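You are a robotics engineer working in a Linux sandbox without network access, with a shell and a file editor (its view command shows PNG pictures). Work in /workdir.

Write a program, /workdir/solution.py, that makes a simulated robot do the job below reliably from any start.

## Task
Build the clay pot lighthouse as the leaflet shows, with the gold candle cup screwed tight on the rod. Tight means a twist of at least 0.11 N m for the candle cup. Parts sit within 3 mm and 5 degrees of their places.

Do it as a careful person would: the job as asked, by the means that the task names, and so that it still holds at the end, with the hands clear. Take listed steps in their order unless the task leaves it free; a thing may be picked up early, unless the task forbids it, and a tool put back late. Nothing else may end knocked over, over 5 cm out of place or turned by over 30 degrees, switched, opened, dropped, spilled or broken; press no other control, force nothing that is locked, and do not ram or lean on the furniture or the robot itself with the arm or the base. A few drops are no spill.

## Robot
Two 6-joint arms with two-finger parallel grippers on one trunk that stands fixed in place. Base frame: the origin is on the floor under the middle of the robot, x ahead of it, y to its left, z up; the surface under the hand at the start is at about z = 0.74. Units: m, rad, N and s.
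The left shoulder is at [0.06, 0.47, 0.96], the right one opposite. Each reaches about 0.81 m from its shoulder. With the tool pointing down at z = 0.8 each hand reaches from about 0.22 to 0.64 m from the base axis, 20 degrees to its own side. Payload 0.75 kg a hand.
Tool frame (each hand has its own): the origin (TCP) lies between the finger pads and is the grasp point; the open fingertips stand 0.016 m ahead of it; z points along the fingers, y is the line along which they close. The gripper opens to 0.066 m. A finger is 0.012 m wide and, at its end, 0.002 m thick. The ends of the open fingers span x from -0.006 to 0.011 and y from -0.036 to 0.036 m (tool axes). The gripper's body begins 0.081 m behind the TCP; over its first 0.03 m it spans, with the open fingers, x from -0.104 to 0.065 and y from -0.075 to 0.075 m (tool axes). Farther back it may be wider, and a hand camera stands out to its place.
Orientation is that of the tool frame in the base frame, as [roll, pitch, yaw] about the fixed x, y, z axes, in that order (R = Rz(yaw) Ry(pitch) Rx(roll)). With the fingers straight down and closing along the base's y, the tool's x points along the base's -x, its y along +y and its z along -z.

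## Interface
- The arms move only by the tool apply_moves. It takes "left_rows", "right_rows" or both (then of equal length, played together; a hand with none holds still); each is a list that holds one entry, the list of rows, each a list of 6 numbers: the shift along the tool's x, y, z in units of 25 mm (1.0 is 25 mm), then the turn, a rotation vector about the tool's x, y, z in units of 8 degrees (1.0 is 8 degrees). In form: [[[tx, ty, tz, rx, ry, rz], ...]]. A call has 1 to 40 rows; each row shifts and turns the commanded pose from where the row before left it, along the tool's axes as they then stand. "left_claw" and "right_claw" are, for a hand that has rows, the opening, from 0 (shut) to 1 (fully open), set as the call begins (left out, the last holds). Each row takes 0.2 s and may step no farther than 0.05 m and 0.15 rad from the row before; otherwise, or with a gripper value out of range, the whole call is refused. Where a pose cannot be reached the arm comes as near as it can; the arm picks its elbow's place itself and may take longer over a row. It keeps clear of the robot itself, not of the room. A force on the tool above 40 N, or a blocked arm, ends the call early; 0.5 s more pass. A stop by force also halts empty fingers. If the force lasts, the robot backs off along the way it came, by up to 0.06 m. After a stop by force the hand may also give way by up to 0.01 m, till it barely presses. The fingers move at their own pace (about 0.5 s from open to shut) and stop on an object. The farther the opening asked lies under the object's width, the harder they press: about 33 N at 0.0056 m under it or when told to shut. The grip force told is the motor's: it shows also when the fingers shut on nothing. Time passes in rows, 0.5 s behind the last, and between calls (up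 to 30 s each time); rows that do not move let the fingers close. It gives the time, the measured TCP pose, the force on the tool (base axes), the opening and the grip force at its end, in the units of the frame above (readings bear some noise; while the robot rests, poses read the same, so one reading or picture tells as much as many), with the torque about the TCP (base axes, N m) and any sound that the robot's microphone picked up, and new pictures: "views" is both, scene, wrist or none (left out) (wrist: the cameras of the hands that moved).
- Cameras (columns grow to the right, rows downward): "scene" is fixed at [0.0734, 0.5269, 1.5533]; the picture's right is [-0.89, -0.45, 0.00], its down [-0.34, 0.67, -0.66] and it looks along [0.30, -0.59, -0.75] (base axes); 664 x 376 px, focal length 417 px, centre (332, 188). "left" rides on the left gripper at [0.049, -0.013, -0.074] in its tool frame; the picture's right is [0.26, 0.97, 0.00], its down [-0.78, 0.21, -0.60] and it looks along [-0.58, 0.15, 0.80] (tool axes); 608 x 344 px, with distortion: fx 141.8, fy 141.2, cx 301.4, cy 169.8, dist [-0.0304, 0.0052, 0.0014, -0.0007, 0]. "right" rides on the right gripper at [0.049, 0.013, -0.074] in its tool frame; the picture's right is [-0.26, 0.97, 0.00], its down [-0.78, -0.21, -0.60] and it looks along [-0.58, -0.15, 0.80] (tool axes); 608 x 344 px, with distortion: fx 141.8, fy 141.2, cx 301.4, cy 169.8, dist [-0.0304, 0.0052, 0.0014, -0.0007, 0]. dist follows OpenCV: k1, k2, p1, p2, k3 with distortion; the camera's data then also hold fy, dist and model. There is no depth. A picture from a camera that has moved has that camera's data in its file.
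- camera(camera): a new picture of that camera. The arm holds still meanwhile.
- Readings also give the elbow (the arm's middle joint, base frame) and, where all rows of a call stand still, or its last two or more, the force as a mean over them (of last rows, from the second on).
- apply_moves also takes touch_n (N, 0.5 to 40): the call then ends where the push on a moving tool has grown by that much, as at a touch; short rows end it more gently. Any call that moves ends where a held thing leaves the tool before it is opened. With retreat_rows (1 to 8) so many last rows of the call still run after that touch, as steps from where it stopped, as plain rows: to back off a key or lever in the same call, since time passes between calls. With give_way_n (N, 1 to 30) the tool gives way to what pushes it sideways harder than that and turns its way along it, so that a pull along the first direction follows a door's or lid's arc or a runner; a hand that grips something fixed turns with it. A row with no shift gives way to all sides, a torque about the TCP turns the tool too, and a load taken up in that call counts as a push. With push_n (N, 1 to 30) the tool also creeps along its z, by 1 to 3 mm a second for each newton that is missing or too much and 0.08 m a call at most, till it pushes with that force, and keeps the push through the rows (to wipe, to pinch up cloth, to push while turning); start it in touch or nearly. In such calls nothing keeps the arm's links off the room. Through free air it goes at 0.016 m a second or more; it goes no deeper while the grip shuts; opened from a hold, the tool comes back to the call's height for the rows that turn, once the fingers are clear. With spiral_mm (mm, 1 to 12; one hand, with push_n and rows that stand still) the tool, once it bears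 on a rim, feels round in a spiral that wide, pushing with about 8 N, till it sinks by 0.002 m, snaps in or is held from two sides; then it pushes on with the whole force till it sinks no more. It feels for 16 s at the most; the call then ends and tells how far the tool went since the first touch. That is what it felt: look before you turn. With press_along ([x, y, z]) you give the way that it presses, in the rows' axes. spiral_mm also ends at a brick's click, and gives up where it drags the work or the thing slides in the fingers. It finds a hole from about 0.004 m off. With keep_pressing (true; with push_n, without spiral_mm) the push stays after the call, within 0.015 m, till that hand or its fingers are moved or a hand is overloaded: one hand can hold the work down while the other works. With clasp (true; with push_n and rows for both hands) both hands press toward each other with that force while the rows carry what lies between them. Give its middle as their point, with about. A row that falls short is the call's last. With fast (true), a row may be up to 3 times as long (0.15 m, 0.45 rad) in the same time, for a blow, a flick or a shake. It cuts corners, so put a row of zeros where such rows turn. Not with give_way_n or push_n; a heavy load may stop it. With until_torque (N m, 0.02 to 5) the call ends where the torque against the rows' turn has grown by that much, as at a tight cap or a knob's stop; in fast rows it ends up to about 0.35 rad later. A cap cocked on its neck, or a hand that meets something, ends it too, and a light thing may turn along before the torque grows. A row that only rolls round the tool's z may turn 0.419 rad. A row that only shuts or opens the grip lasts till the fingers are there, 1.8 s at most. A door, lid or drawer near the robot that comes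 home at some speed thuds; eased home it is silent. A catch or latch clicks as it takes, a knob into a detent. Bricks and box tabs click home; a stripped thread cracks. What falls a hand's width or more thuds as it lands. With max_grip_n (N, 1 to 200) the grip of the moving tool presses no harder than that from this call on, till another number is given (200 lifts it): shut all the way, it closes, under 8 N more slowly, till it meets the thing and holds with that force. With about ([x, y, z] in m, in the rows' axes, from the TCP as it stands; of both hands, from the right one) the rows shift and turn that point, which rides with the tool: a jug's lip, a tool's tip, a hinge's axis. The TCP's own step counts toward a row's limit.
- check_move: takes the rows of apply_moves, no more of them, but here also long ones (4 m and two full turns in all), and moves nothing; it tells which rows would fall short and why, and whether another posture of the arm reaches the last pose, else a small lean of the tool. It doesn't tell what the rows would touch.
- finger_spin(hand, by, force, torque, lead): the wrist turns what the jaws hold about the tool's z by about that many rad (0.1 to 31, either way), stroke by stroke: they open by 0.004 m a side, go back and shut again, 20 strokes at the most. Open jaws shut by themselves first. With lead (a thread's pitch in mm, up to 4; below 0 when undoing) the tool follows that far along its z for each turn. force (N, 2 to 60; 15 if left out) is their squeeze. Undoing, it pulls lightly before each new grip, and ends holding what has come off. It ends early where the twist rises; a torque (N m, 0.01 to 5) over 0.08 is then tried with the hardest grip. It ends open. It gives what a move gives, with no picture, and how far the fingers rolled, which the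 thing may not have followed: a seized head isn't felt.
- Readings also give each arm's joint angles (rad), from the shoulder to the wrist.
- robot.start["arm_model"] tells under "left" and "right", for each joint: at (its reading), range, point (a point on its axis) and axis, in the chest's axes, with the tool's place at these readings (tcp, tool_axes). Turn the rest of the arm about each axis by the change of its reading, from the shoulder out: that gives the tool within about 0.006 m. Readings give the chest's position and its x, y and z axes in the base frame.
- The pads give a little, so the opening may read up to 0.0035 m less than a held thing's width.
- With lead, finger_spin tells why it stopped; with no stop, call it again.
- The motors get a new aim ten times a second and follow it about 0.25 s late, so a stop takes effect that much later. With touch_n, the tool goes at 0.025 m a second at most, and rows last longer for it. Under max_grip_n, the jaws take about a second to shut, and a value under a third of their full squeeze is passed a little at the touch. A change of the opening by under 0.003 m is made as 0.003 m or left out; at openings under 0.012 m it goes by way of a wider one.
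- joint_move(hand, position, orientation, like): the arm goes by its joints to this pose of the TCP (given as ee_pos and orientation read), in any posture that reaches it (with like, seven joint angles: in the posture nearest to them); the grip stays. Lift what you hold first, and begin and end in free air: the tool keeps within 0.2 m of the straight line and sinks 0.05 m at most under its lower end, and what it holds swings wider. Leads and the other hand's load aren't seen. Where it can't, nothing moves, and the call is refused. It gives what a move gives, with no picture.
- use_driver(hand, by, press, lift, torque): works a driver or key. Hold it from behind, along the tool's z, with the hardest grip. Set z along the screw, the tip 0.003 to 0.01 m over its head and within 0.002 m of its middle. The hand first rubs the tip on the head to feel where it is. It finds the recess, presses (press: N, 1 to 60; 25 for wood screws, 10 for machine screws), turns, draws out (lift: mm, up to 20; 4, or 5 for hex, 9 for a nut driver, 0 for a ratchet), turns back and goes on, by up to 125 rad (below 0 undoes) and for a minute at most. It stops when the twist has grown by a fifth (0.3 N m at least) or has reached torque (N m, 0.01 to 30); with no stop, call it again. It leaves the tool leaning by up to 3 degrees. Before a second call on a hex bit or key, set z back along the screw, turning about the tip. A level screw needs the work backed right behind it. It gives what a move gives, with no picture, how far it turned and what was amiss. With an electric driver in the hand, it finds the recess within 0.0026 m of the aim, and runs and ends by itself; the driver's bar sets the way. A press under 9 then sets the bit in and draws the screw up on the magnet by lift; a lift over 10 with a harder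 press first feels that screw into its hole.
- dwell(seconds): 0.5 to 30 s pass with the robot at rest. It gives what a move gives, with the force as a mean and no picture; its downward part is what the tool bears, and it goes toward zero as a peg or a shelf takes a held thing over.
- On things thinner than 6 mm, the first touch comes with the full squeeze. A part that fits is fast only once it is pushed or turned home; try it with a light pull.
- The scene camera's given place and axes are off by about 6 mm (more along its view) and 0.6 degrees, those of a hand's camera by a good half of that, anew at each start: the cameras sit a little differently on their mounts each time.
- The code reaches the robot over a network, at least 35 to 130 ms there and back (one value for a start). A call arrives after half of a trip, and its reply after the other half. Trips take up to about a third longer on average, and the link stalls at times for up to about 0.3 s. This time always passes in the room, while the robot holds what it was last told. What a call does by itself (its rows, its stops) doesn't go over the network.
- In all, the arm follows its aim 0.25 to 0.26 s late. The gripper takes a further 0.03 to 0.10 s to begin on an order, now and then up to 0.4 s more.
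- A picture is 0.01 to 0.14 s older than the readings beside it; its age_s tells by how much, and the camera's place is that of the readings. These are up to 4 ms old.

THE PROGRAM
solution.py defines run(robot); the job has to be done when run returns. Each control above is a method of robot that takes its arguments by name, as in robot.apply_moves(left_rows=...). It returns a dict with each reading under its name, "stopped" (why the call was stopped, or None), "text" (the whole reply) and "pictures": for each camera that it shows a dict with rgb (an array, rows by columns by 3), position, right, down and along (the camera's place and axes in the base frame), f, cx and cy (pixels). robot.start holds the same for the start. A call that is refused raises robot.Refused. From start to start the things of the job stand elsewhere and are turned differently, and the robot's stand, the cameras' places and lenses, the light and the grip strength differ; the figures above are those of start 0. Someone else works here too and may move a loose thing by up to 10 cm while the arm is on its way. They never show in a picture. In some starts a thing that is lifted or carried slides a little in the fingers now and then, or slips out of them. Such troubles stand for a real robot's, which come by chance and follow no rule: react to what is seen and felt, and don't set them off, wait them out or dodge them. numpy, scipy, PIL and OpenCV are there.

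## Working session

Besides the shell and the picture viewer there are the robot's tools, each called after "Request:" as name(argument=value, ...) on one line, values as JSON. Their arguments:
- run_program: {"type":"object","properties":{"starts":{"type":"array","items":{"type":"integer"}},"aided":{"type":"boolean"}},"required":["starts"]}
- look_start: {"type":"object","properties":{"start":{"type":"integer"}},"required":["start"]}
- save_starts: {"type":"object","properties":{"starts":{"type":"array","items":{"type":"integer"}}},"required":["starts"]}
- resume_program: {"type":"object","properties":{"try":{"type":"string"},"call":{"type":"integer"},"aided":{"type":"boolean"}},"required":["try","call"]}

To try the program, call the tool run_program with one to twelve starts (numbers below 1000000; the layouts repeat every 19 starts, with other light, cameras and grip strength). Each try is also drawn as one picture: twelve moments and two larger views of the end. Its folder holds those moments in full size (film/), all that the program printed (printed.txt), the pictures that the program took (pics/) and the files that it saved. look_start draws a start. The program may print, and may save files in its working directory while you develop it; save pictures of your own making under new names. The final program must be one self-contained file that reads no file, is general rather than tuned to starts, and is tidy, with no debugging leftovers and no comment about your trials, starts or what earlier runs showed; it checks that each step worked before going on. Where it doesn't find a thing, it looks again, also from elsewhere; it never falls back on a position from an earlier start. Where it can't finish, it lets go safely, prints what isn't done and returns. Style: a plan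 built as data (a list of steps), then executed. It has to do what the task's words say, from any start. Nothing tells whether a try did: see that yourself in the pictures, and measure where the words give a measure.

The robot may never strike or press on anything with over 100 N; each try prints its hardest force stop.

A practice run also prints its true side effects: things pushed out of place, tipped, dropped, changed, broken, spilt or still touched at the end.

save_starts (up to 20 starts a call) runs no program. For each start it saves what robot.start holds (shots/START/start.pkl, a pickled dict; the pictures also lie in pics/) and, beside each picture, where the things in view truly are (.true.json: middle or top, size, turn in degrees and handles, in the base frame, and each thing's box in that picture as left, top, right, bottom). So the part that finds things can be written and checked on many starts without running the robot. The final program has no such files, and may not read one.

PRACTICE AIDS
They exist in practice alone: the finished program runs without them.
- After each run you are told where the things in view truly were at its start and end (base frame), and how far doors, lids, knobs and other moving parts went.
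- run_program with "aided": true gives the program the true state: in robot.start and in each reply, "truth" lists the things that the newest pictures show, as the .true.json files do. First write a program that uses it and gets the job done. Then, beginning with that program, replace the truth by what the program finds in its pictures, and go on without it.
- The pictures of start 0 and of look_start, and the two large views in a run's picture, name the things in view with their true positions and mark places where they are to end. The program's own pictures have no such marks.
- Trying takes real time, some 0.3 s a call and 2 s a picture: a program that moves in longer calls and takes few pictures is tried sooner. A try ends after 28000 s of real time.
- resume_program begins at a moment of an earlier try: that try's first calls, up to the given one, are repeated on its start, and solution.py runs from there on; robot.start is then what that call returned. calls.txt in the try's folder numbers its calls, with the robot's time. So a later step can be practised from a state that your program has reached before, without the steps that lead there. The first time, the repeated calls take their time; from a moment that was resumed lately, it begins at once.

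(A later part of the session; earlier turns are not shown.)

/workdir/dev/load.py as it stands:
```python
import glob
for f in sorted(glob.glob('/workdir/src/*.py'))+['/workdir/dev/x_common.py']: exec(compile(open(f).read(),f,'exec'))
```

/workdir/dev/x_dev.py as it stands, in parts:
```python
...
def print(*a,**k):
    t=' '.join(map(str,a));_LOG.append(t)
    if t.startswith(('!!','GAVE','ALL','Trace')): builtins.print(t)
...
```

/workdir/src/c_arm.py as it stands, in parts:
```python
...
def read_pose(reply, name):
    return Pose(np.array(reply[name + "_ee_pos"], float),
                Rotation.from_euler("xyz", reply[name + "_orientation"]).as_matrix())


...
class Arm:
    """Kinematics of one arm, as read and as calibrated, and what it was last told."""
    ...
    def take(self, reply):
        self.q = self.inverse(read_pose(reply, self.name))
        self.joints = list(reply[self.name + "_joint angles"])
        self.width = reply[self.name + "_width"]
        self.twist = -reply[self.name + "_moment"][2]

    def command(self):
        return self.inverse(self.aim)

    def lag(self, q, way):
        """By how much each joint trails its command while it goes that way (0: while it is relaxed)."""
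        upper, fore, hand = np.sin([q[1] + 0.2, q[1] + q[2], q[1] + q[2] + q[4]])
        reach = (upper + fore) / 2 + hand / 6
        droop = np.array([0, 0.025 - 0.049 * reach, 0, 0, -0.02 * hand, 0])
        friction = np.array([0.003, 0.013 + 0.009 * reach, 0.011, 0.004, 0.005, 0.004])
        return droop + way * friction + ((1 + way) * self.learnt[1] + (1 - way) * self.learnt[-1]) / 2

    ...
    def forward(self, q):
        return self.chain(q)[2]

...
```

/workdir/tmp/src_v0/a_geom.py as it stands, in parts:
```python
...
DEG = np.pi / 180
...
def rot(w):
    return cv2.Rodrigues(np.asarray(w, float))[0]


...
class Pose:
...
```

```bash
cd /workdir && cat > dev/cmds.py <<'E'
exec(open('/workdir/dev/load.py').read())
def commands(run,aims=None):
    """per call: index, arm, kwargs, q before, q after, command before, list of row commands, dt"""
    L=pickle.load(open(f'/workdir/runs/{run}/log.pkl','rb'))
    st=dict(L[0][2])
    if aims:
        pic=dict(position=[0,0,0],right=[1,0,0],down=[0,1,0],along=[0,0,1]);st['pictures']={'left':pic,'right':pic};st['arm_model']={'left':{'point':[0,[0.06,0.47,0]]},'right':{'point':[0,[0.06,-0.47,0]]}}
    arms=[Arm(n,st) for n in('left','right')]
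    if aims:
        for a,x in zip(arms,aims): a.aim=Pose(*x[2])
    out=[];t=st['clock']
    for i,(k,kw,r) in enumerate(L[1:],1):
        for a in arms:
            q0=a.q;c0=a.command();cs=[]
            if k=='joint_move' and kw['hand']==a.name: a.aim=Pose(np.array(kw['position']),Rotation.from_euler('xyz',kw['orientation']).as_matrix())
            for row in kw.get(a.name+'_rows',[[]])[0]:
                a.aim=a.aim@Pose(np.array(row[:3])*.025,rot(np.array(row[3:])*8*DEG));cs.append(a.command())
            a.take(r)
            if r.get('stopped') and cs: a.aim=read_pose(r,a.name)
            if cs: out.append(dict(i=i,arm=a,kw=kw,q0=q0,q1=a.q,c0=c0,cs=np.array(cs),c1=a.command(),dt=r['clock']-t,w=a.width,r=r))
        t=r['clock']
    return out
f=lambda v:' '.join('%5.1f'%x for x in np.asarray(v)*1e3)
if __name__=='__main__':
    import sys
    for d in commands(sys.argv[1]):
        if int(sys.argv[2])<=d['i']<=int(sys.argv[3]) and (len(sys.argv)<5 or d['arm'].name[0]==sys.argv[4]):
            a=d['arm'];print('%3d %s n%2d'%(d['i'],a.name[0],len(d['cs'])),'dc',f((d['c1']-d['c0'])[:5]),'| dq',f((d['q1']-d['q0'])[:5]),'| lead-droop',f((d['c1']-d['q1']-a.lag(d['q1'],np.zeros(6)))[:5]),'| dp',f(a.forward(d['q1']).p-a.forward(d['q0']).p))
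E
python3 dev/cmds.py 016_start0 70 100 l; echo; python3 dev/cmds.py 016_start0 222 253 l; echo;  python3 dev/cmds.py 016_start0 32 45 r
```

```text
 70 l n15 dc  -6.3   9.0 205.9  23.4 -195.1 | dq  -2.2  14.7 176.2  17.5 -175.1 | lead-droop  -2.3  19.3  15.7   0.9  -7.0 | dp  -1.1  -0.8 -62.3
 71 l n 1 dc   0.0   0.0   0.0   0.0   0.0 | dq  -0.2  -0.1   1.1   0.2  -1.1 | lead-droop  -2.0  19.4  14.5   0.8  -6.0 | dp   0.1   0.1  -0.3
 72 l n 4 dc  -1.8   5.5  35.8   7.7 -42.0 | dq  -2.0   1.6  39.1   9.8 -43.6 | lead-droop  -1.8  23.3  11.2  -1.3  -4.3 | dp  -0.4   0.4 -12.2
 73 l n 1 dc   2.5   0.0 -11.4  -6.9   5.2 | dq   0.1   0.2   2.9  -0.0  -4.2 | lead-droop   0.5  23.1  -3.1  -8.2   5.0 | dp   0.0  -0.1  -0.9
 74 l n 1 dc   0.0   0.0   0.0   0.0   0.0 | dq   0.2  -0.1   0.8  -0.1  -0.8 | lead-droop   0.4  23.1  -4.0  -8.1   5.8 | dp  -0.1   0.0  -0.2
 75 l n 1 dc   0.0   4.4   0.1   8.3   0.0 | dq   1.1   1.3  -1.4  -1.2   1.0 | lead-droop  -0.7  26.2  -2.4   1.4   4.8 | dp  -0.4  -0.3  -0.4
 76 l n 1 dc  -0.0   3.3  -0.3 -18.4   1.6 | dq  -0.6   6.8  -1.3  -9.2   6.2 | lead-droop  -0.2  22.6  -1.4  -7.8   0.0 | dp   1.1   1.8  -4.5
 77 l n 1 dc   0.1   0.1  -0.1  17.4  -7.5 | dq   0.2   2.2  -0.7   8.0  -4.9 | lead-droop  -0.3  20.6  -0.8   1.6  -2.5 | dp  -0.8  -1.5  -0.6
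 78 l n 1 dc   0.1   0.0  -0.0   0.1   6.5 | dq   0.0  -0.8   2.4   1.7  -7.8 | lead-droop  -0.2  21.4  -3.2  -0.0  12.0 | dp   0.2  -0.9   0.3
 79 l n 1 dc   0.0   0.1  -0.1 -12.5   2.1 | dq  -0.2   0.4  -0.1  -5.6   0.1 | lead-droop   0.0  21.0  -3.3  -6.9  14.0 | dp   0.9   0.5  -0.3
 80 l n 1 dc  -0.1   0.1  -0.3  12.9   3.4 | dq   0.6   1.1  -1.5   5.4  14.0 | lead-droop  -0.7  20.0  -2.0   0.6   3.2 | dp  -2.2   1.3  -1.4
 81 l n 1 dc   0.0   0.0   0.0   0.0   0.0 | dq   0.2   0.2  -0.4  -0.1   0.2 | lead-droop  -0.9  19.8  -1.7   0.7   3.0 | dp  -0.1  -0.1   0.0
 82 l n 1 dc  -0.0   0.1  -0.2 -12.4 -10.4 | dq  -0.2  -1.3   2.3  -5.5 -11.6 | lead-droop  -0.7  21.3  -4.1  -6.1   4.3 | dp   1.7  -0.9   1.0
 83 l n 1 dc  -0.1   0.2  -0.3  10.7   7.5 | dq  -0.5   1.6  -2.5   8.6   1.5 | lead-droop  -0.3  19.9  -1.9  -4.1  10.4 | dp  -0.8  -0.7  -0.1
 84 l n 1 dc   0.0   0.1  -0.2  -6.1   4.4 | dq  -0.1  -0.2   1.1  -5.7  -0.5 | lead-droop  -0.1  20.2  -3.2  -4.5  15.2 | dp   0.8   0.6  -0.3
 85 l n 1 dc  -0.0   0.2  -0.3   6.3   2.2 | dq   0.4  -0.9   3.6   6.3   9.8 | lead-droop  -0.5  21.1  -7.1  -4.5   7.4 | dp  -2.3   1.6  -1.7
 86 l n 1 dc   0.1   0.2  -0.4  -5.6 -15.4 | dq  -0.1   5.6 -12.7  -6.3  -0.4 | lead-droop  -0.2  16.0   5.2  -3.9  -7.6 | dp   2.2  -1.8   1.4
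 87 l n 1 dc  -0.1  -0.1   0.1   3.4  22.9 | dq  -0.2  -1.6   5.6   0.3  -3.0 | lead-droop  -0.1  17.3  -0.3  -0.7  18.3 | dp  -0.2   0.6  -0.9
 88 l n 1 dc   0.0   0.0   0.0   0.0   0.0 | dq   0.4   0.2   0.6  -1.3   1.2 | lead-droop  -0.5  17.1  -0.9   0.6  17.1 | dp  -0.2   0.3  -0.5
 89 l n 1 dc   0.0 -52.5  -0.1   0.3  -1.2 | dq   0.4 -12.2  -2.7   1.8  11.8 | lead-droop  -0.9 -23.3   1.7  -0.9   4.2 | dp  -1.0   0.6   7.8
 90 l n 1 dc  -0.0  53.8   0.3  -4.6 -14.5 | dq   0.9   2.7   4.7  -2.8  -7.3 | lead-droop  -1.8  27.8  -2.7  -2.6  -2.9 | dp  -0.0  -0.2  -2.9
 91 l n 1 dc   0.1   0.2  -0.4  -2.4  -4.0 | dq   0.1  -0.8   3.4  -0.2  -6.6 | lead-droop  -1.9  28.8  -6.5  -4.8  -0.3 | dp   0.2  -0.4  -0.2
 92 l n 1 dc  -0.0   0.2  -0.3  -0.8  -2.6 | dq   0.2   4.7  -3.5   0.1   1.8 | lead-droop  -2.1  24.3  -3.3  -5.7  -4.7 | dp  -0.0  -0.3  -1.8
 93 l n 1 dc   0.1   0.1  -0.2  -1.5   0.3 | dq  -0.4   3.0  -2.3  -5.5   0.8 | lead-droop  -1.6  21.4  -1.2  -1.7  -5.3 | dp   1.1   0.3  -1.1
 94 l n 1 dc   0.1   0.1  -0.1   4.9  15.8 | dq   0.0  -0.1   0.0   5.7  -0.4 | lead-droop  -1.6  21.5  -1.3  -2.6  10.9 | dp  -0.8  -0.5   0.1
 95 l n 1 dc   0.0   0.0   0.0   0.0   0.0 | dq  -0.7  -0.5   2.0   2.9  -1.6 | lead-droop  -0.9  22.0  -3.2  -5.5  12.5 | dp  -0.1   0.1  -0.3
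 96 l n 1 dc  -0.1  -0.1   0.2   0.3  -0.2 | dq   0.2   0.9  -1.0  -0.0   2.1 | lead-droop  -1.2  21.0  -2.0  -5.2  10.2 | dp  -0.2   0.1  -0.4
 97 l n 1 dc  -0.0  -0.2   0.4  -1.6   1.2 | dq  -0.1  -0.2   1.4   0.1  -1.2 | lead-droop  -1.2  21.0  -3.1  -6.9  12.5 | dp   0.0   0.1  -0.3
 98 l n 1 dc  -0.1   0.1  -0.3  -1.0  -0.1 | dq  -0.1   0.8  -0.5   0.1  -0.3 | lead-droop  -1.2  20.4  -2.9  -7.9  12.7 | dp   0.1  -0.1  -0.3
 99 l n 1 dc  -0.0  -0.2   0.4  -1.0   0.6 | dq   0.2   0.5  -0.2  -7.7   1.2 | lead-droop  -1.4  19.7  -2.3  -1.2  12.1 | dp   0.9   0.7  -0.4
100 l n 1 dc   0.1   0.2  -0.4   4.1   0.8 | dq  -0.5  -0.8   2.2   2.8  -1.4 | lead-droop  -0.8  20.6  -4.8   0.1  14.3 | dp  -0.2   0.1  -0.2

222 l n 5 dc  -3.4  50.2  36.0   7.4 -36.7 | dq  -2.6   4.6  48.5   9.0 -41.6 | lead-droop  -2.3  24.5  -3.6  -1.0   2.6 | dp  -0.9   1.6 -18.1
223 l n 1 dc   1.1  -0.4   0.5  -7.7   1.5 | dq  -0.9   3.5  -3.8   0.2   4.4 | lead-droop  -0.4  20.7   0.7  -8.9  -0.3 | dp   0.4   0.4  -1.1
224 l n 1 dc   0.0   0.0   0.0   0.0   0.0 | dq  -0.1   0.8  -1.4   0.0   0.7 | lead-droop  -0.3  19.9   2.1  -8.9  -1.0 | dp   0.1  -0.1  -0.0
225 l n 1 dc   0.0  -0.2   0.4   8.9  -8.5 | dq  -0.2  -0.2   0.9   7.3  -3.1 | lead-droop  -0.1  19.9   1.6  -7.3  -6.3 | dp  -0.9  -0.9   0.0
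226 l n 1 dc   0.0  -0.2   0.5 -12.2  -3.8 | dq   0.2   0.8   2.8 -11.2 -15.0 | lead-droop  -0.3  19.1  -0.7  -8.3   5.1 | dp   2.6  -1.1  -0.3
227 l n 1 dc  -0.0   0.1  -0.2   9.3   9.7 | dq  -0.2  -1.1   1.8   2.1   9.3 | lead-droop  -0.1  20.3  -2.7  -1.2   5.3 | dp  -1.1   1.7  -0.7
228 l n 1 dc   0.0   0.2  -0.5   2.5  -9.7 | dq   0.2   0.9  -2.4  -0.1   1.5 | lead-droop  -0.3  19.6  -0.7   1.4  -5.9 | dp   0.0  -0.2   0.2
229 l n 1 dc  -0.0   0.2  -0.4   1.7  -1.2 | dq   0.1   1.6  -3.5   5.4  -6.4 | lead-droop  -0.4  18.2   2.4  -2.3  -0.5 | dp  -0.1  -2.1   0.8
230 l n 1 dc  -0.1  -0.1   0.2 -11.2  12.9 | dq   0.4  -2.0   4.0  -5.8   4.3 | lead-droop  -0.9  20.0  -1.3  -7.6   7.9 | dp  -0.0   1.7  -0.6
231 l n 1 dc   0.0   0.0   0.0   0.0   0.0 | dq  -0.1   1.6  -3.1   0.2   3.5 | lead-droop  -0.8  18.5   1.8  -7.9   4.4 | dp   0.0   0.1  -0.1
232 l n 1 dc  -0.0   0.2  -0.4   9.0  -9.2 | dq  -0.0   0.8  -1.4   0.2   2.6 | lead-droop  -0.7  17.9   2.8   1.0  -7.4 | dp  -0.1   0.2  -0.2
233 l n 1 dc   0.0   0.2  -0.4   1.4  -1.7 | dq   0.0   0.2  -0.5  -0.1  -0.7 | lead-droop  -0.7  17.9   2.8   2.5  -8.3 | dp   0.1  -0.2   0.1
234 l n 1 dc  -0.1  -0.1   0.2   1.3  -1.8 | dq  -0.2  -1.8   6.9   7.5 -16.7 | lead-droop  -0.6  19.6  -3.9  -3.8   6.8 | dp  -0.3  -2.1  -0.2
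235 l n 1 dc  -0.0   0.1  -0.2 -10.0   7.3 | dq   0.1   2.1  -4.2  -8.2   4.6 | lead-droop  -0.7  17.5   0.2  -5.7   9.4 | dp   1.2   0.7  -0.1
236 l n 1 dc   0.1  -0.1   0.2   8.0   4.8 | dq  -0.1  -0.9  -2.5   1.0  15.4 | lead-droop  -0.5  18.2   2.9   1.3  -1.4 | dp  -1.1   2.0   0.3
237 l n 1 dc   0.0  -0.1   0.2   1.7  -5.3 | dq   0.2  -0.1   1.0   6.9  -0.3 | lead-droop  -0.7  18.3   2.1  -3.8  -6.4 | dp  -1.3  -0.5  -0.3
238 l n 1 dc   0.0   0.0   0.0   0.0   0.0 | dq   0.1  -1.6   3.1  -0.2  -3.5 | lead-droop  -0.9  19.9  -1.0  -3.6  -2.9 | dp   0.0  -0.1   0.1
239 l n 1 dc  -0.1   0.1  -0.2  -8.7  -6.8 | dq  -0.1   2.7  -6.4  -7.5  -4.9 | lead-droop  -0.8  17.3   5.2  -4.8  -4.6 | dp   2.2  -1.2   1.1
240 l n 1 dc   0.1  -0.1   0.4   6.3  12.7 | dq   0.1  -0.7   2.0  -0.1  -1.3 | lead-droop  -0.8  17.9   3.6   1.6   9.4 | dp  -0.1   0.1  -0.2
241 l n 1 dc  -0.1  -0.2   0.5   1.5   1.0 | dq  -0.2   0.4   4.6   8.1   9.5 | lead-droop  -0.7  17.1  -0.6  -5.0   0.6 | dp  -2.4   1.8  -2.8
242 l n 1 dc  -0.0  -0.0   0.2  -5.6 -15.4 | dq   0.5   1.8  -3.3  -7.7  -5.1 | lead-droop  -1.3  15.3   2.9  -3.0  -9.7 | dp   1.6  -0.9   0.5
243 l n 1 dc  -0.0   0.0   0.0   1.7   0.4 | dq  -0.3  -0.1  -0.3  -0.1  -2.6 | lead-droop  -1.0  15.5   3.2  -1.2  -6.7 | dp   0.4  -0.4   0.4
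244 l n 1 dc  -0.1  -0.1   0.2   1.6  10.7 | dq   0.2  -0.4   1.3   0.1   2.1 | lead-droop  -1.3  15.8   2.2   0.3   1.9 | dp  -0.4   0.5  -0.4
245 l n 1 dc   0.0   0.0   0.0   0.0   0.0 | dq   0.0   0.0   0.0   0.0   0.0 | lead-droop  -1.3  15.8   2.2   0.3   1.9 | dp   0.0   0.0   0.0
246 l n 1 dc   0.1   0.0  -0.0   0.0 -11.5 | dq   0.2  -0.4   0.7  -0.6  -7.2 | lead-droop  -1.4  16.3   1.4   1.0  -2.3 | dp   0.5  -1.1   0.6
247 l n 1 dc  -0.0  -0.2   0.4   0.2   8.6 | dq   0.2  -0.3   1.8   0.3   3.4 | lead-droop  -1.7  16.3   0.0   0.9   2.7 | dp  -0.6   0.8  -0.8
248 l n 1 dc  -0.0   0.0  -0.0   0.0  -9.0 | dq   0.4   0.5  -2.0  -0.6  -3.5 | lead-droop  -2.1  15.8   2.1   1.5  -2.7 | dp   0.3  -1.0   0.7
249 l n 1 dc  -0.0   0.1  -0.2  -7.1   9.6 | dq  -0.2   2.1  -4.3   0.5   7.2 | lead-droop  -2.0  13.8   6.2  -6.1  -0.4 | dp  -0.2   0.5  -0.3
250 l n 3 dc  -0.0  14.4   0.0   0.1   0.1 | dq  -0.6  10.8  -2.8   1.4   7.9 | lead-droop  -1.4  17.4   9.0  -7.3  -8.4 | dp  -0.5   1.3  -6.5
251 l n 3 dc   0.0   4.3   0.2  -0.1  -0.2 | dq   0.5  -2.6   5.6  -1.0  -6.9 | lead-droop  -1.9  24.3   3.6  -6.5  -1.6 | dp  -0.0  -0.3   0.1
252 l n 3 dc  -0.0   4.9  -0.6   0.1   0.4 | dq  -0.3   4.3  -0.5  -1.3  -4.7 | lead-droop  -1.6  24.9   3.5  -5.1   3.5 | dp   0.7  -0.5  -2.2
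253 l n 1 dc   0.0   0.0   0.0   0.0   0.0 | dq   0.1  -0.6   2.2  -0.1  -1.6 | lead-droop  -1.7  25.5   1.3  -5.0   5.1 | dp  -0.1   0.1  -0.3

 32 r n 5 dc   0.0   0.0   0.0   0.0   0.0 | dq  -1.1   3.4  -2.6   5.7   3.4 | lead-droop   0.0  27.0   2.1  -4.9   3.1 | dp  -0.3  -0.1  -1.5
 33 r n14 dc  -6.5 -109.1 -228.1  16.9 282.2 | dq  -3.3  -2.1 -243.5  10.4 290.3 | lead-droop  -3.2 -79.5  17.5   1.7  -5.8 | dp   3.1   0.8  69.6
 34 r n 1 dc   0.0   0.0   0.0   0.0   0.0 | dq  -0.2  -0.9  -0.9   0.1   1.9 | lead-droop  -2.9 -78.6  18.4   1.5  -7.6 | dp   0.0  -0.2   0.8
 35 r n15 dc  -2.3  85.0 171.0  -0.2 -53.7 | dq  -5.2 -16.1 189.4   1.3 -68.7 | lead-droop   0.0  21.0   0.0   0.0   5.4 | dp -17.1 -23.3 -54.3
 38 r n16 dc -51.6 -584.3 696.7 315.4 -167.7 | dq -50.3 -550.4 690.0 306.0 -158.3 | lead-droop  -2.1 -46.7  -0.9  10.9  -6.4 | dp -110.0 -83.4  68.7
 39 r n 1 dc   0.0   0.0   0.0   0.0   0.0 | dq  -0.2  -0.7   0.9   0.1  -0.2 | lead-droop  -1.9 -46.1  -1.8  10.8  -6.2 | dp  -0.1  -0.2   0.0
 40 r n10 dc  52.3 222.4 -25.5 -122.6 -52.6 | dq  47.4 171.9 -11.1 -107.6 -54.8 | lead-droop   2.9   5.7 -16.1  -4.2  -6.1 | dp  -0.6   4.7 -76.0
 41 r n 1 dc   0.0   0.0   0.0   0.0   0.0 | dq   0.1   1.0  -1.7  -0.1   0.6 | lead-droop   2.8   4.7 -14.4  -4.1  -6.7 | dp   0.2   0.3   0.0
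 42 r n 5 dc   2.4 -24.2  44.2   6.7 -47.6 | dq   4.9  -8.2  25.1   2.7 -38.8 | lead-droop   0.3 -11.6   4.6  -0.0 -15.0 | dp  -1.7   0.9  -2.3
 43 r n 4 dc  -5.9  39.7 -22.2  -3.3  -5.6 | dq  -1.0   6.1  -7.1  -0.5 -13.0 | lead-droop  -4.6  22.3 -10.5  -2.8  -7.3 | dp   3.6   2.8  -0.2
 44 r n 1 dc   4.5 -22.4   9.1   2.6   9.7 | dq  -1.3   1.2  -2.1   3.6   3.6 | lead-droop   1.2  -1.3   0.7  -3.8  -1.3 | dp   0.0   0.0  -0.0
 45 r n 5 dc   0.0   0.0   0.0   0.0   0.0 | dq   0.6  -1.1   3.0 -10.9  -2.9 | lead-droop   0.6  -0.3  -2.2   7.1   1.7 | dp   0.7  -1.3  -0.5
```

```bash
cd /workdir && ls && ls src dev tmp | head -100 && wc -l src/*.py
```

```text
__pycache__
dev
montage.py
pics
runs
shots
solution.py
src
start0
tmp
dev:
bundle.py
cal0.py
cal1.py
cmds.py
crop.py
crops.py
fing0.py
fing1.py
fric.py
kin1.py
kinfit.py
leaf.py
lib0.py
lib1.py
load.py
mk.sh
mkset.py
mock.py
prof0.py
quant.py
replay0.py
seed.py
state.py
sv.py
t_plan.py
t_survey.py
truth.py
vis0.py
x1.py
x1a.py
x1b.py
x1c.py
x1d.py
x1e.py
x1f.py
x2.py
x_common.py
x_dev.py

src:
a_geom.py
b_parts.py
c_arm.py
d_view.py
e_map.py
e_search.py
f_move.py
g_room.py
h_plan.py
i_build.py
j_run.py

tmp:
a.txt
b.txt
c0.png
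c1.png
cams.pkl
cams1.pkl
cols.pkl
err1.pkl
leaf0.png
leaf1.png
leaf2.png
leaf3.png
leaf4.png
leaf5.png
leaf6.png
leaf7.png
leafs.png
m0.png
m1.png
m2.png
m3.png
mock
mod.py
mounts.pkl
o.png
o2.png
opt.py
res.pkl
seed.py
set_005.pkl
set_007_start2.pkl
set_009_start2.pkl
src_v0
v_base.png
v_blue.png
v_candle.png
v_cup.png
v_red.png
v_roof.png
v_saucer.png
v_tube.png
v_white.png
  107 src/a_geom.py
  108 src/b_parts.py
  150 src/c_arm.py
  242 src/d_view.py
  223 src/e_map.py
  200 src/e_search.py
  113 src/f_move.py
  122 src/g_room.py
  181 src/h_plan.py
  427 src/i_build.py
   37 src/j_run.py
 1910 total
```

```bash
cd /workdir && cat src/a_geom.py src/b_parts.py src/c_arm.py
```

```text
"""Builds the clay pot lighthouse with two arms and their hand cameras."""
import itertools
from dataclasses import dataclass, field

import cv2
import numpy as np
from scipy.sparse.csgraph import dijkstra
from scipy.spatial.distance import cdist
from scipy.spatial.transform import Rotation

MM = 1e-3
DEG = np.pi / 180
UP = np.array([0.0, 0.0, 1.0])


# ---------------------------------------------------------------- geometry

def unit(v):
    return v / np.maximum(np.linalg.norm(v, axis=-1, keepdims=True), 1e-12)


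def length(v):
    return float(np.linalg.norm(v))


def rot(w):
    return cv2.Rodrigues(np.asarray(w, float))[0]


def rotvec(R):
    return Rotation.from_matrix(R).as_rotvec()


def rot_y(a):
    c, s = np.cos(a), np.sin(a)
    return np.array([[c, 0, s], [0, 1, 0], [-s, 0, c]])


def rot_z(a):
    c, s = np.cos(a), np.sin(a)
    return np.array([[c, -s, 0], [s, c, 0], [0, 0, 1]])


def skew(v):
    return np.array([[0, -v[2], v[1]], [v[2], 0, -v[0]], [-v[1], v[0], 0]])


def angle(a, b):
    return float(np.arccos(np.clip(unit(a) @ unit(b), -1, 1)))


def swing(a, b):
    """The shortest rotation that turns direction a into direction b."""
    return rot(unit(np.cross(a, b)) * angle(a, b))


def across(axis):
    """Two unit vectors square to the axis and to each other."""
    u = unit(np.cross(axis, [0, 1.0, 0] if abs(axis[1]) < 0.9 else [1.0, 0, 0]))
    return u, np.cross(axis, u)


def heading(azimuth):
    return np.array([np.cos(azimuth), np.sin(azimuth), 0.0])


def tool_axes(azimuth, lean):
    """Tool pointing down, leaning ahead along the azimuth, its camera trailing."""
    return rot_z(azimuth) @ rot_y(-lean) @ np.diag([-1.0, 1.0, -1.0])


@dataclass
class Pose:
    p: np.ndarray
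    R: np.ndarray

    def __call__(self, points):
        return np.asarray(points) @ self.R.T + self.p

    def __matmul__(self, other):
        return Pose(self(other.p), self.R @ other.R)

    def inverse(self):
        return Pose(-self.R.T @ self.p, self.R.T)

    def shifted(self, d):
        return Pose(self.p + d, self.R)

    def nudged(self, twist):
        return Pose(self.p + twist[:3], rot(twist[3:6]) @ self.R)

    def to(self, other):
        """The twist that leads from this pose to the other."""
        return np.r_[other.p - self.p, rotvec(other.R @ self.R.T)]

    @property
    def axis(self):
        return self.R[:, 2]


def upright(p, axis=UP):
    return Pose(np.array(p, float), swing(UP, axis) if axis @ UP > -0.999 else rot_y(np.pi))


def carry_over(lever):
    """Turns a twist about one point into the same twist about a point that lever away."""
    return np.block([[np.eye(3), -skew(lever)], [np.zeros((3, 3)), np.eye(3)]])


# ---------------------------------------------------------------- the parts

def circles(rings, count):
    return np.array([r * heading(a) + z * UP for r, z in rings for a in np.arange(count) * 2 * np.pi / count])


class Shape:
    """A solid of revolution, given by its profile (radius, height) in mm. Its plain corners
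    show no edge; its posts (radius, from, to) are cylinders that enclose it."""

    def __init__(self, paint, profile, plain=(), posts=None):
        self.paint = paint
        self.profile = np.array(profile, float) * MM
        self.radius, self.height = self.profile.max(0)
        self.posts = np.array(posts) * MM if posts else [(self.radius, 0, self.height)]
        self.hull = circles([(radius, z) for radius, *ends in self.posts for z in ends], 12)
        self.rings = [i for i, (r, _) in enumerate(profile)
                      if r > 0 and i not in plain and profile.index(profile[i]) == i]
        # The corners of the convex body without a thin rod, and the tilts at which it can lie on a side.
        solid = np.array([point for point in profile if point[0] > 3.2], np.float32)
        corners = cv2.convexHull(solid)[:, 0] * MM
        self.body = circles(corners, 20)
        self.side_tilts = [np.arctan2(dz, dr) for dr, dz in np.roll(corners, -1, 0) - corners if dz > 6 * MM]

    def hides(self, pose, points, eye, skin=0.4 * MM):
        """Which of the lines from the points to the eye run through the surface."""
        far = np.linalg.norm(eye - points, axis=1)[:, None]
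        way, start = (eye - points) / far, points - pose.p
        z, dz = (start @ pose.axis)[:, None], (way @ pose.axis)[:, None]
        ss = (start * start).sum(1)[:, None] - z * z
        sw = (start * way).sum(1)[:, None] - z * dz
        ww = 1 - dz * dz
        (r0, z0), (r1, z1) = self.profile[:-1].T, self.profile[1:].T
        flat = abs(z1 - z0) < 1e-5
        t = (z0[flat] - z) / np.where(abs(dz) < 1e-9, 1e-9, dz)
        rr = ss + 2 * t * sw + t * t * ww
        hit = ((t > skin) & (t < far) & ((rr - r0[flat] ** 2) * (rr - r1[flat] ** 2) < 0)).any(1)
        r0, z0, r1, z1 = r0[~flat], z0[~flat], r1[~flat], z1[~flat]
        slope = (r1 - r0) / (z1 - z0)
        r = r0 + slope * (z - z0)
        a, b, c = ww - (slope * dz) ** 2, sw - r * slope * dz, ss - r * r
        a = np.where(abs(a) < 1e-9, 1e-9, a)
        disc = b * b - a * c
        for sign in (-1, 1):
            t = (sign * np.sqrt(np.maximum(disc, 0)) - b) / a
            h = z + t * dz
            hit |= ((disc > 1e-9 * abs(a)) & (t > skin) & (t < far) & ((h - z0) * (h - z1) < 0)).any(1)
        return hit

    def outline(self, pose, eye, step):
        """Points and tangents of the rings and side lines that show from the eye,
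        and for each the side on which it borders the background (0: on neither)."""
        axis, e = pose.axis, eye - pose.p
        ez = e @ axis
        off = max(length(e - ez * axis), 1e-6)
        u = unit(e - ez * axis) if off > 1e-5 else across(axis)[0]
        v = np.cross(axis, u)
        points, tangents = [], []
        for r, z in self.profile[self.rings]:
            n = int(np.clip(2 * np.pi * r / step, 8, 140))
            a = (np.arange(n)[:, None] + 0.5) * 2 * np.pi / n
            points.append(pose.p + z * axis + r * (np.cos(a) * u + np.sin(a) * v))
            tangents.append(np.cos(a) * v - np.sin(a) * u)
        for (r0, z0), (r1, z1) in zip(self.profile[:-1], self.profile[1:]):
            if z1 - z0 < 1.5 * MM:
                continue
            slope = (r1 - r0) / (z1 - z0)
            c = (r0 + slope * (ez - z0)) / off
            if abs(c) < 0.98:
                n = int(np.clip((z1 - z0) * off / length(e) / step, 1, 50))
                t = (np.arange(n)[:, None] + 0.5) / n
                for sign in (1, -1):
                    out = c * u + sign * np.sqrt(1 - c * c) * v
                    points.append(pose.p + (z0 + t * (z1 - z0)) * axis + (r0 + t * (r1 - r0)) * out)
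                    tangents.append(np.tile(unit(axis + slope * out), (n, 1)))
        points, tangents = np.vstack(points), np.vstack(tangents)
        shown = ~self.hides(pose, points, eye)
        points, tangents = points[shown], tangents[shown]
        ray = unit(points - eye)
        side = unit(np.cross(ray, tangents)) * 0.2 * step
        behind = points + 0.2 * ray
        covered = self.hides(pose, np.vstack([behind + side, behind - side]), eye).reshape(2, -1)
        return points, tangents, covered[1].astype(int) - covered[0].astype(int)


def pot(paint, foot, collar, shoulder, top, height):
    return Shape(paint, [(0, 0), (foot, 0), (collar, 11.3), (shoulder, 11.3), (top, height), (4, height),
                         (4, height - 3), (0, height - 3)], plain=(3, 6))


SHAPES = {
    "base": Shape("white", [(0, 0), (59.3, 0), (57.4, 19), (2.95, 19), (2.95, 161.7), (0, 161.7)], plain=(3,),
                  posts=[(60, 0, 20), (6, 20, 162)]),
    "red": pot("red", 32.4, 32.8, 31.4, 22.7, 56.1),
    "white": pot("white", 28.8, 29.4, 26.7, 19.3, 48),
    "blue": pot("blue", 25.5, 25.9, 23.3, 16, 40.2),
    "saucer": Shape("dark", [(3.5, 0), (29.9, 0), (29.9, 11.7), (28, 11.7), (28, 3), (3.5, 3), (3.5, 0)],
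                    plain=(0, 3, 4)),
    "cup": Shape("yellow", [(0, 0), (12, 0), (12, 13), (21.45, 13), (21.45, 23.3), (20.1, 23.3), (20.1, 15), (0, 15)],
                 plain=(2, 5, 6)),
    "candle": Shape("white", [(0, 0), (19, 0), (19, 16.8), (2.1, 16.8), (4.1, 20.9), (3.9, 26.8), (0, 33.3)],
                    plain=(3, 4, 5), posts=[(19, 0, 17), (4, 17, 33)]),
    "tube": Shape("yellow", [(23.4, 0), (25.45, 0), (25.45, 61.2), (23.4, 61.2), (23.4, 0)], plain=(0, 3)),
    "roof": Shape("dark", [(0, 0), (20, 0), (20, 9.8), (30.2, 9.8), (4.2, 26.2), (8.5, 28.2), (8.5, 38.2), (4.5, 42),
                           (0, 42)], plain=(2, 4, 7), posts=[(30, 0, 14), (20, 14, 21), (9, 21, 42)]),
}


# ---------------------------------------------------------------- the arms

ELBOW_OFFSET, UPPER_ARM, FOREARM, HAND = 0.0596, 0.3, 0.3, 0.2
JOINT_LOW = np.array([-3.0, -1.7, 0.36, -1.6, 0.28, -2.95])
JOINT_HIGH = np.array([3.0, 1.18, 2.95, 1.6, 2.12, 2.95])
JOINT_PACE = np.array([1.5, 1.5, 1.2, 1, 1, 0.8])
FULL_OPENING = 0.066
# How far the arm may differ from its readings: joint zeros, place and tilt of the
# shoulder, place and tilt of the tool, sag of shoulder, elbow and wrist.
FLAW_SIGMA = np.array([0.02, 0.015, 0.02, 0.05, 0.035, 0.04, 0.004, 0.004, 0.003, 0.006, 0.006,
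                       0.001, 0.001, 0.001, 0.004, 0.004, 0.01, 0.01, 0.01])
# Straight edges of a finger: (x, outward from the pad, z) of both ends, in the tool's frame.
FINGER_EDGES = np.array([[(-1.61, 0.14, 15), (-23.91, 6.19, -48)], [(-1.5, 0, 16.17), (7.5, 0, 16.6)],
                         [(8.76, 2.88, 15), (16.52, 18.05, -22)]]) * MM
FINGER_HULLS = [np.array(h) * MM for h in (
    [(-2, 0, 16.5), (8.5, 0, 16.5), (-2, 2.5, 16.5), (8.5, 2.5, 16.5),
     (-27, 6, -56), (26, 6, -56), (-27, 32, -56), (24, 32, -56)],
    [(-27, 6, -52), (-27, 34, -52), (24, 5, -38), (24, 28, -38), (34, 6, -52), (34, 32, -52),
     (34, 6, -60), (34, 34, -60), (-27, 6, -81), (-27, 36, -81), (24, 6, -81), (24, 36, -81)])]
HAND_HULLS = [np.array(list(itertools.product(*box))) * MM for box in (
    [(-104, 65), (-75, 75), (-81, -125)], [(-40, 60), (-40, 40), (-125, -240)])]


class Halt(Exception):
    """A step cannot go on as it is."""


class Stop(Halt):
    """The robot ended an arm's call early."""

    def __init__(self, reason, arm):
        super().__init__(reason)
        self.arm = arm


def read_pose(reply, name):
    return Pose(np.array(reply[name + "_ee_pos"], float),
                Rotation.from_euler("xyz", reply[name + "_orientation"]).as_matrix())


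def joint_line(start, end, step):
    n = int(np.max(abs(end - start) * JOINT_PACE) / step) + 1
    return [start + (end - start) * (k + 1) / n for k in range(n)]


class Arm:
    """Kinematics of one arm, as read and as calibrated, and what it was last told."""

    def __init__(self, name, start):
        self.name = name
        self.sign = 1 if name == "right" else -1
        self.shoulder = np.array(start["chest position"]) + start["arm_model"][name]["point"][1]
        self.flaws = np.zeros(len(FLAW_SIGMA))
        self.aim = read_pose(start, name)
        self.learnt = {1: np.zeros(6), -1: np.zeros(6)}
        self.take(start)
        self.mount = self.aim.inverse() @ camera_pose(start["pictures"][name])

    def take(self, reply):
        self.q = self.inverse(read_pose(reply, self.name))
        self.joints = list(reply[self.name + "_joint angles"])
        self.width = reply[self.name + "_width"]
        self.twist = -reply[self.name + "_moment"][2]

    def command(self):
        return self.inverse(self.aim)

    def lag(self, q, way):
        """By how much each joint trails its command while it goes that way (0: while it is relaxed)."""
        upper, fore, hand = np.sin([q[1] + 0.2, q[1] + q[2], q[1] + q[2] + q[4]])
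        reach = (upper + fore) / 2 + hand / 6
        droop = np.array([0, 0.025 - 0.049 * reach, 0, 0, -0.02 * hand, 0])
        friction = np.array([0.003, 0.013 + 0.009 * reach, 0.011, 0.004, 0.005, 0.004])
        return droop + way * friction + ((1 + way) * self.learnt[1] + (1 - way) * self.learnt[-1]) / 2

    def chain(self, q):
        """Elbow, wrist and tool as the motors tell them."""
        R = rot_z(self.sign * q[0]) @ rot_y(q[1])
        elbow = self.shoulder + R @ [ELBOW_OFFSET, 0, UPPER_ARM]
        R = R @ rot_y(q[2])
        wrist = elbow + FOREARM * R[:, 2]
        R = R @ rot_z(self.sign * q[3]) @ rot_y(q[4]) @ rot_z(self.sign * q[5])
        return elbow, wrist, Pose(wrist + HAND * R[:, 2], R)

    def forward(self, q):
        return self.chain(q)[2]

    def inverse(self, pose):
        """Joint angles for a pose as read; beyond reach, those of the stretched arm."""
        w = pose.p - HAND * pose.axis - self.shoulder
        upper, kink = np.hypot(ELBOW_OFFSET, UPPER_ARM), np.arctan2(ELBOW_OFFSET, UPPER_ARM)
        bend = np.arccos(np.clip((w @ w - upper ** 2 - FOREARM ** 2) / (2 * upper * FOREARM), -1, 1))
        pan = np.arctan2(w[1], w[0])
        lift = (np.arctan2(np.hypot(w[0], w[1]), w[2]) - kink
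                - np.arctan2(FOREARM * np.sin(bend), upper + FOREARM * np.cos(bend)))
        M = (rot_z(pan) @ rot_y(lift + bend + kink)).T @ pose.R
        return np.array([self.sign * pan, lift, bend + kink, self.sign * np.arctan2(M[1, 2], M[0, 2]),
                         np.arccos(np.clip(M[2, 2], -1, 1)), self.sign * np.arctan2(M[2, 1], -M[2, 0])])

    def true_pose(self, q=None, flaws=None):
        """Where the tool is at these readings, by the calibration."""
        q = self.q if q is None else q
        f = self.flaws if flaws is None else flaws
        fore = q[1] + q[2]
        sag = f[16:19] * np.sin([q[1], fore, fore + q[4]])
        tool = self.forward(q + f[:6] + [0, sag[0], sag[1], 0, sag[2], 0])
        tilt = rot([f[9], f[10], 0])
        stand = Pose(self.shoulder + f[6:9] - tilt @ self.shoulder, tilt)
        return stand @ tool @ Pose(f[11:14], rot([f[14], f[15], 0]))

    def flange(self):
        """The tool's frame about whose z the wrist truly rolls."""
        return self.true_pose(flaws=np.r_[self.flaws[:11], np.zeros(5), self.flaws[16:]])

    def point_jacobian(self, point):
        """How the joints move a point of the room that rides with the hand."""
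        local = self.true_pose().inverse()(point)
        return np.array([(self.true_pose(self.q + d)(local) - point) / 1e-5 for d in np.eye(6) * 1e-5]).T

    def flaw_jacobian(self, q=None):
        here = self.true_pose(q)
        return np.array([here.to(self.true_pose(q, self.flaws + d)) / 1e-5
                         for d in np.eye(len(self.flaws)) * 1e-5]).T

    def solve(self, pose):
        """The readings at which the tool truly has this pose, or None."""
        plain = self.inverse(pose)
        if np.any((plain < JOINT_LOW - 0.16) | (plain > JOINT_HIGH + 0.16)):
            return None
        q = plain - self.flaws[:6]
        for _ in range(4):
            q = q + plain - self.inverse(self.true_pose(q))
        fits = np.all((q > JOINT_LOW) & (q < JOINT_HIGH))
        return q if fits and length(self.true_pose(q).p - pose.p) < 0.2 * MM else None

    def bearing(self, p):
        return float(np.arctan2(p[1] - self.shoulder[1], p[0] - self.shoulder[0]))

    def finger_hulls(self, width=None):
        half = [0, (self.width if width is None else width) / 2, 0]
        return [(hull + half) * [1, side, 1] for side in (1, -1) for hull in FINGER_HULLS]

    def body_hulls(self):
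        """Corners of boxes around the hand and the links, in the base frame."""
        elbow, wrist, _ = self.chain(self.q)
        cube = np.array(list(itertools.product((-0.04, 0.04), repeat=3)))
        links = [np.vstack([a + cube, b + cube]) for a, b in ((self.shoulder, elbow), (elbow, wrist))]
        return [self.true_pose()(hull) for hull in HAND_HULLS] + links
```

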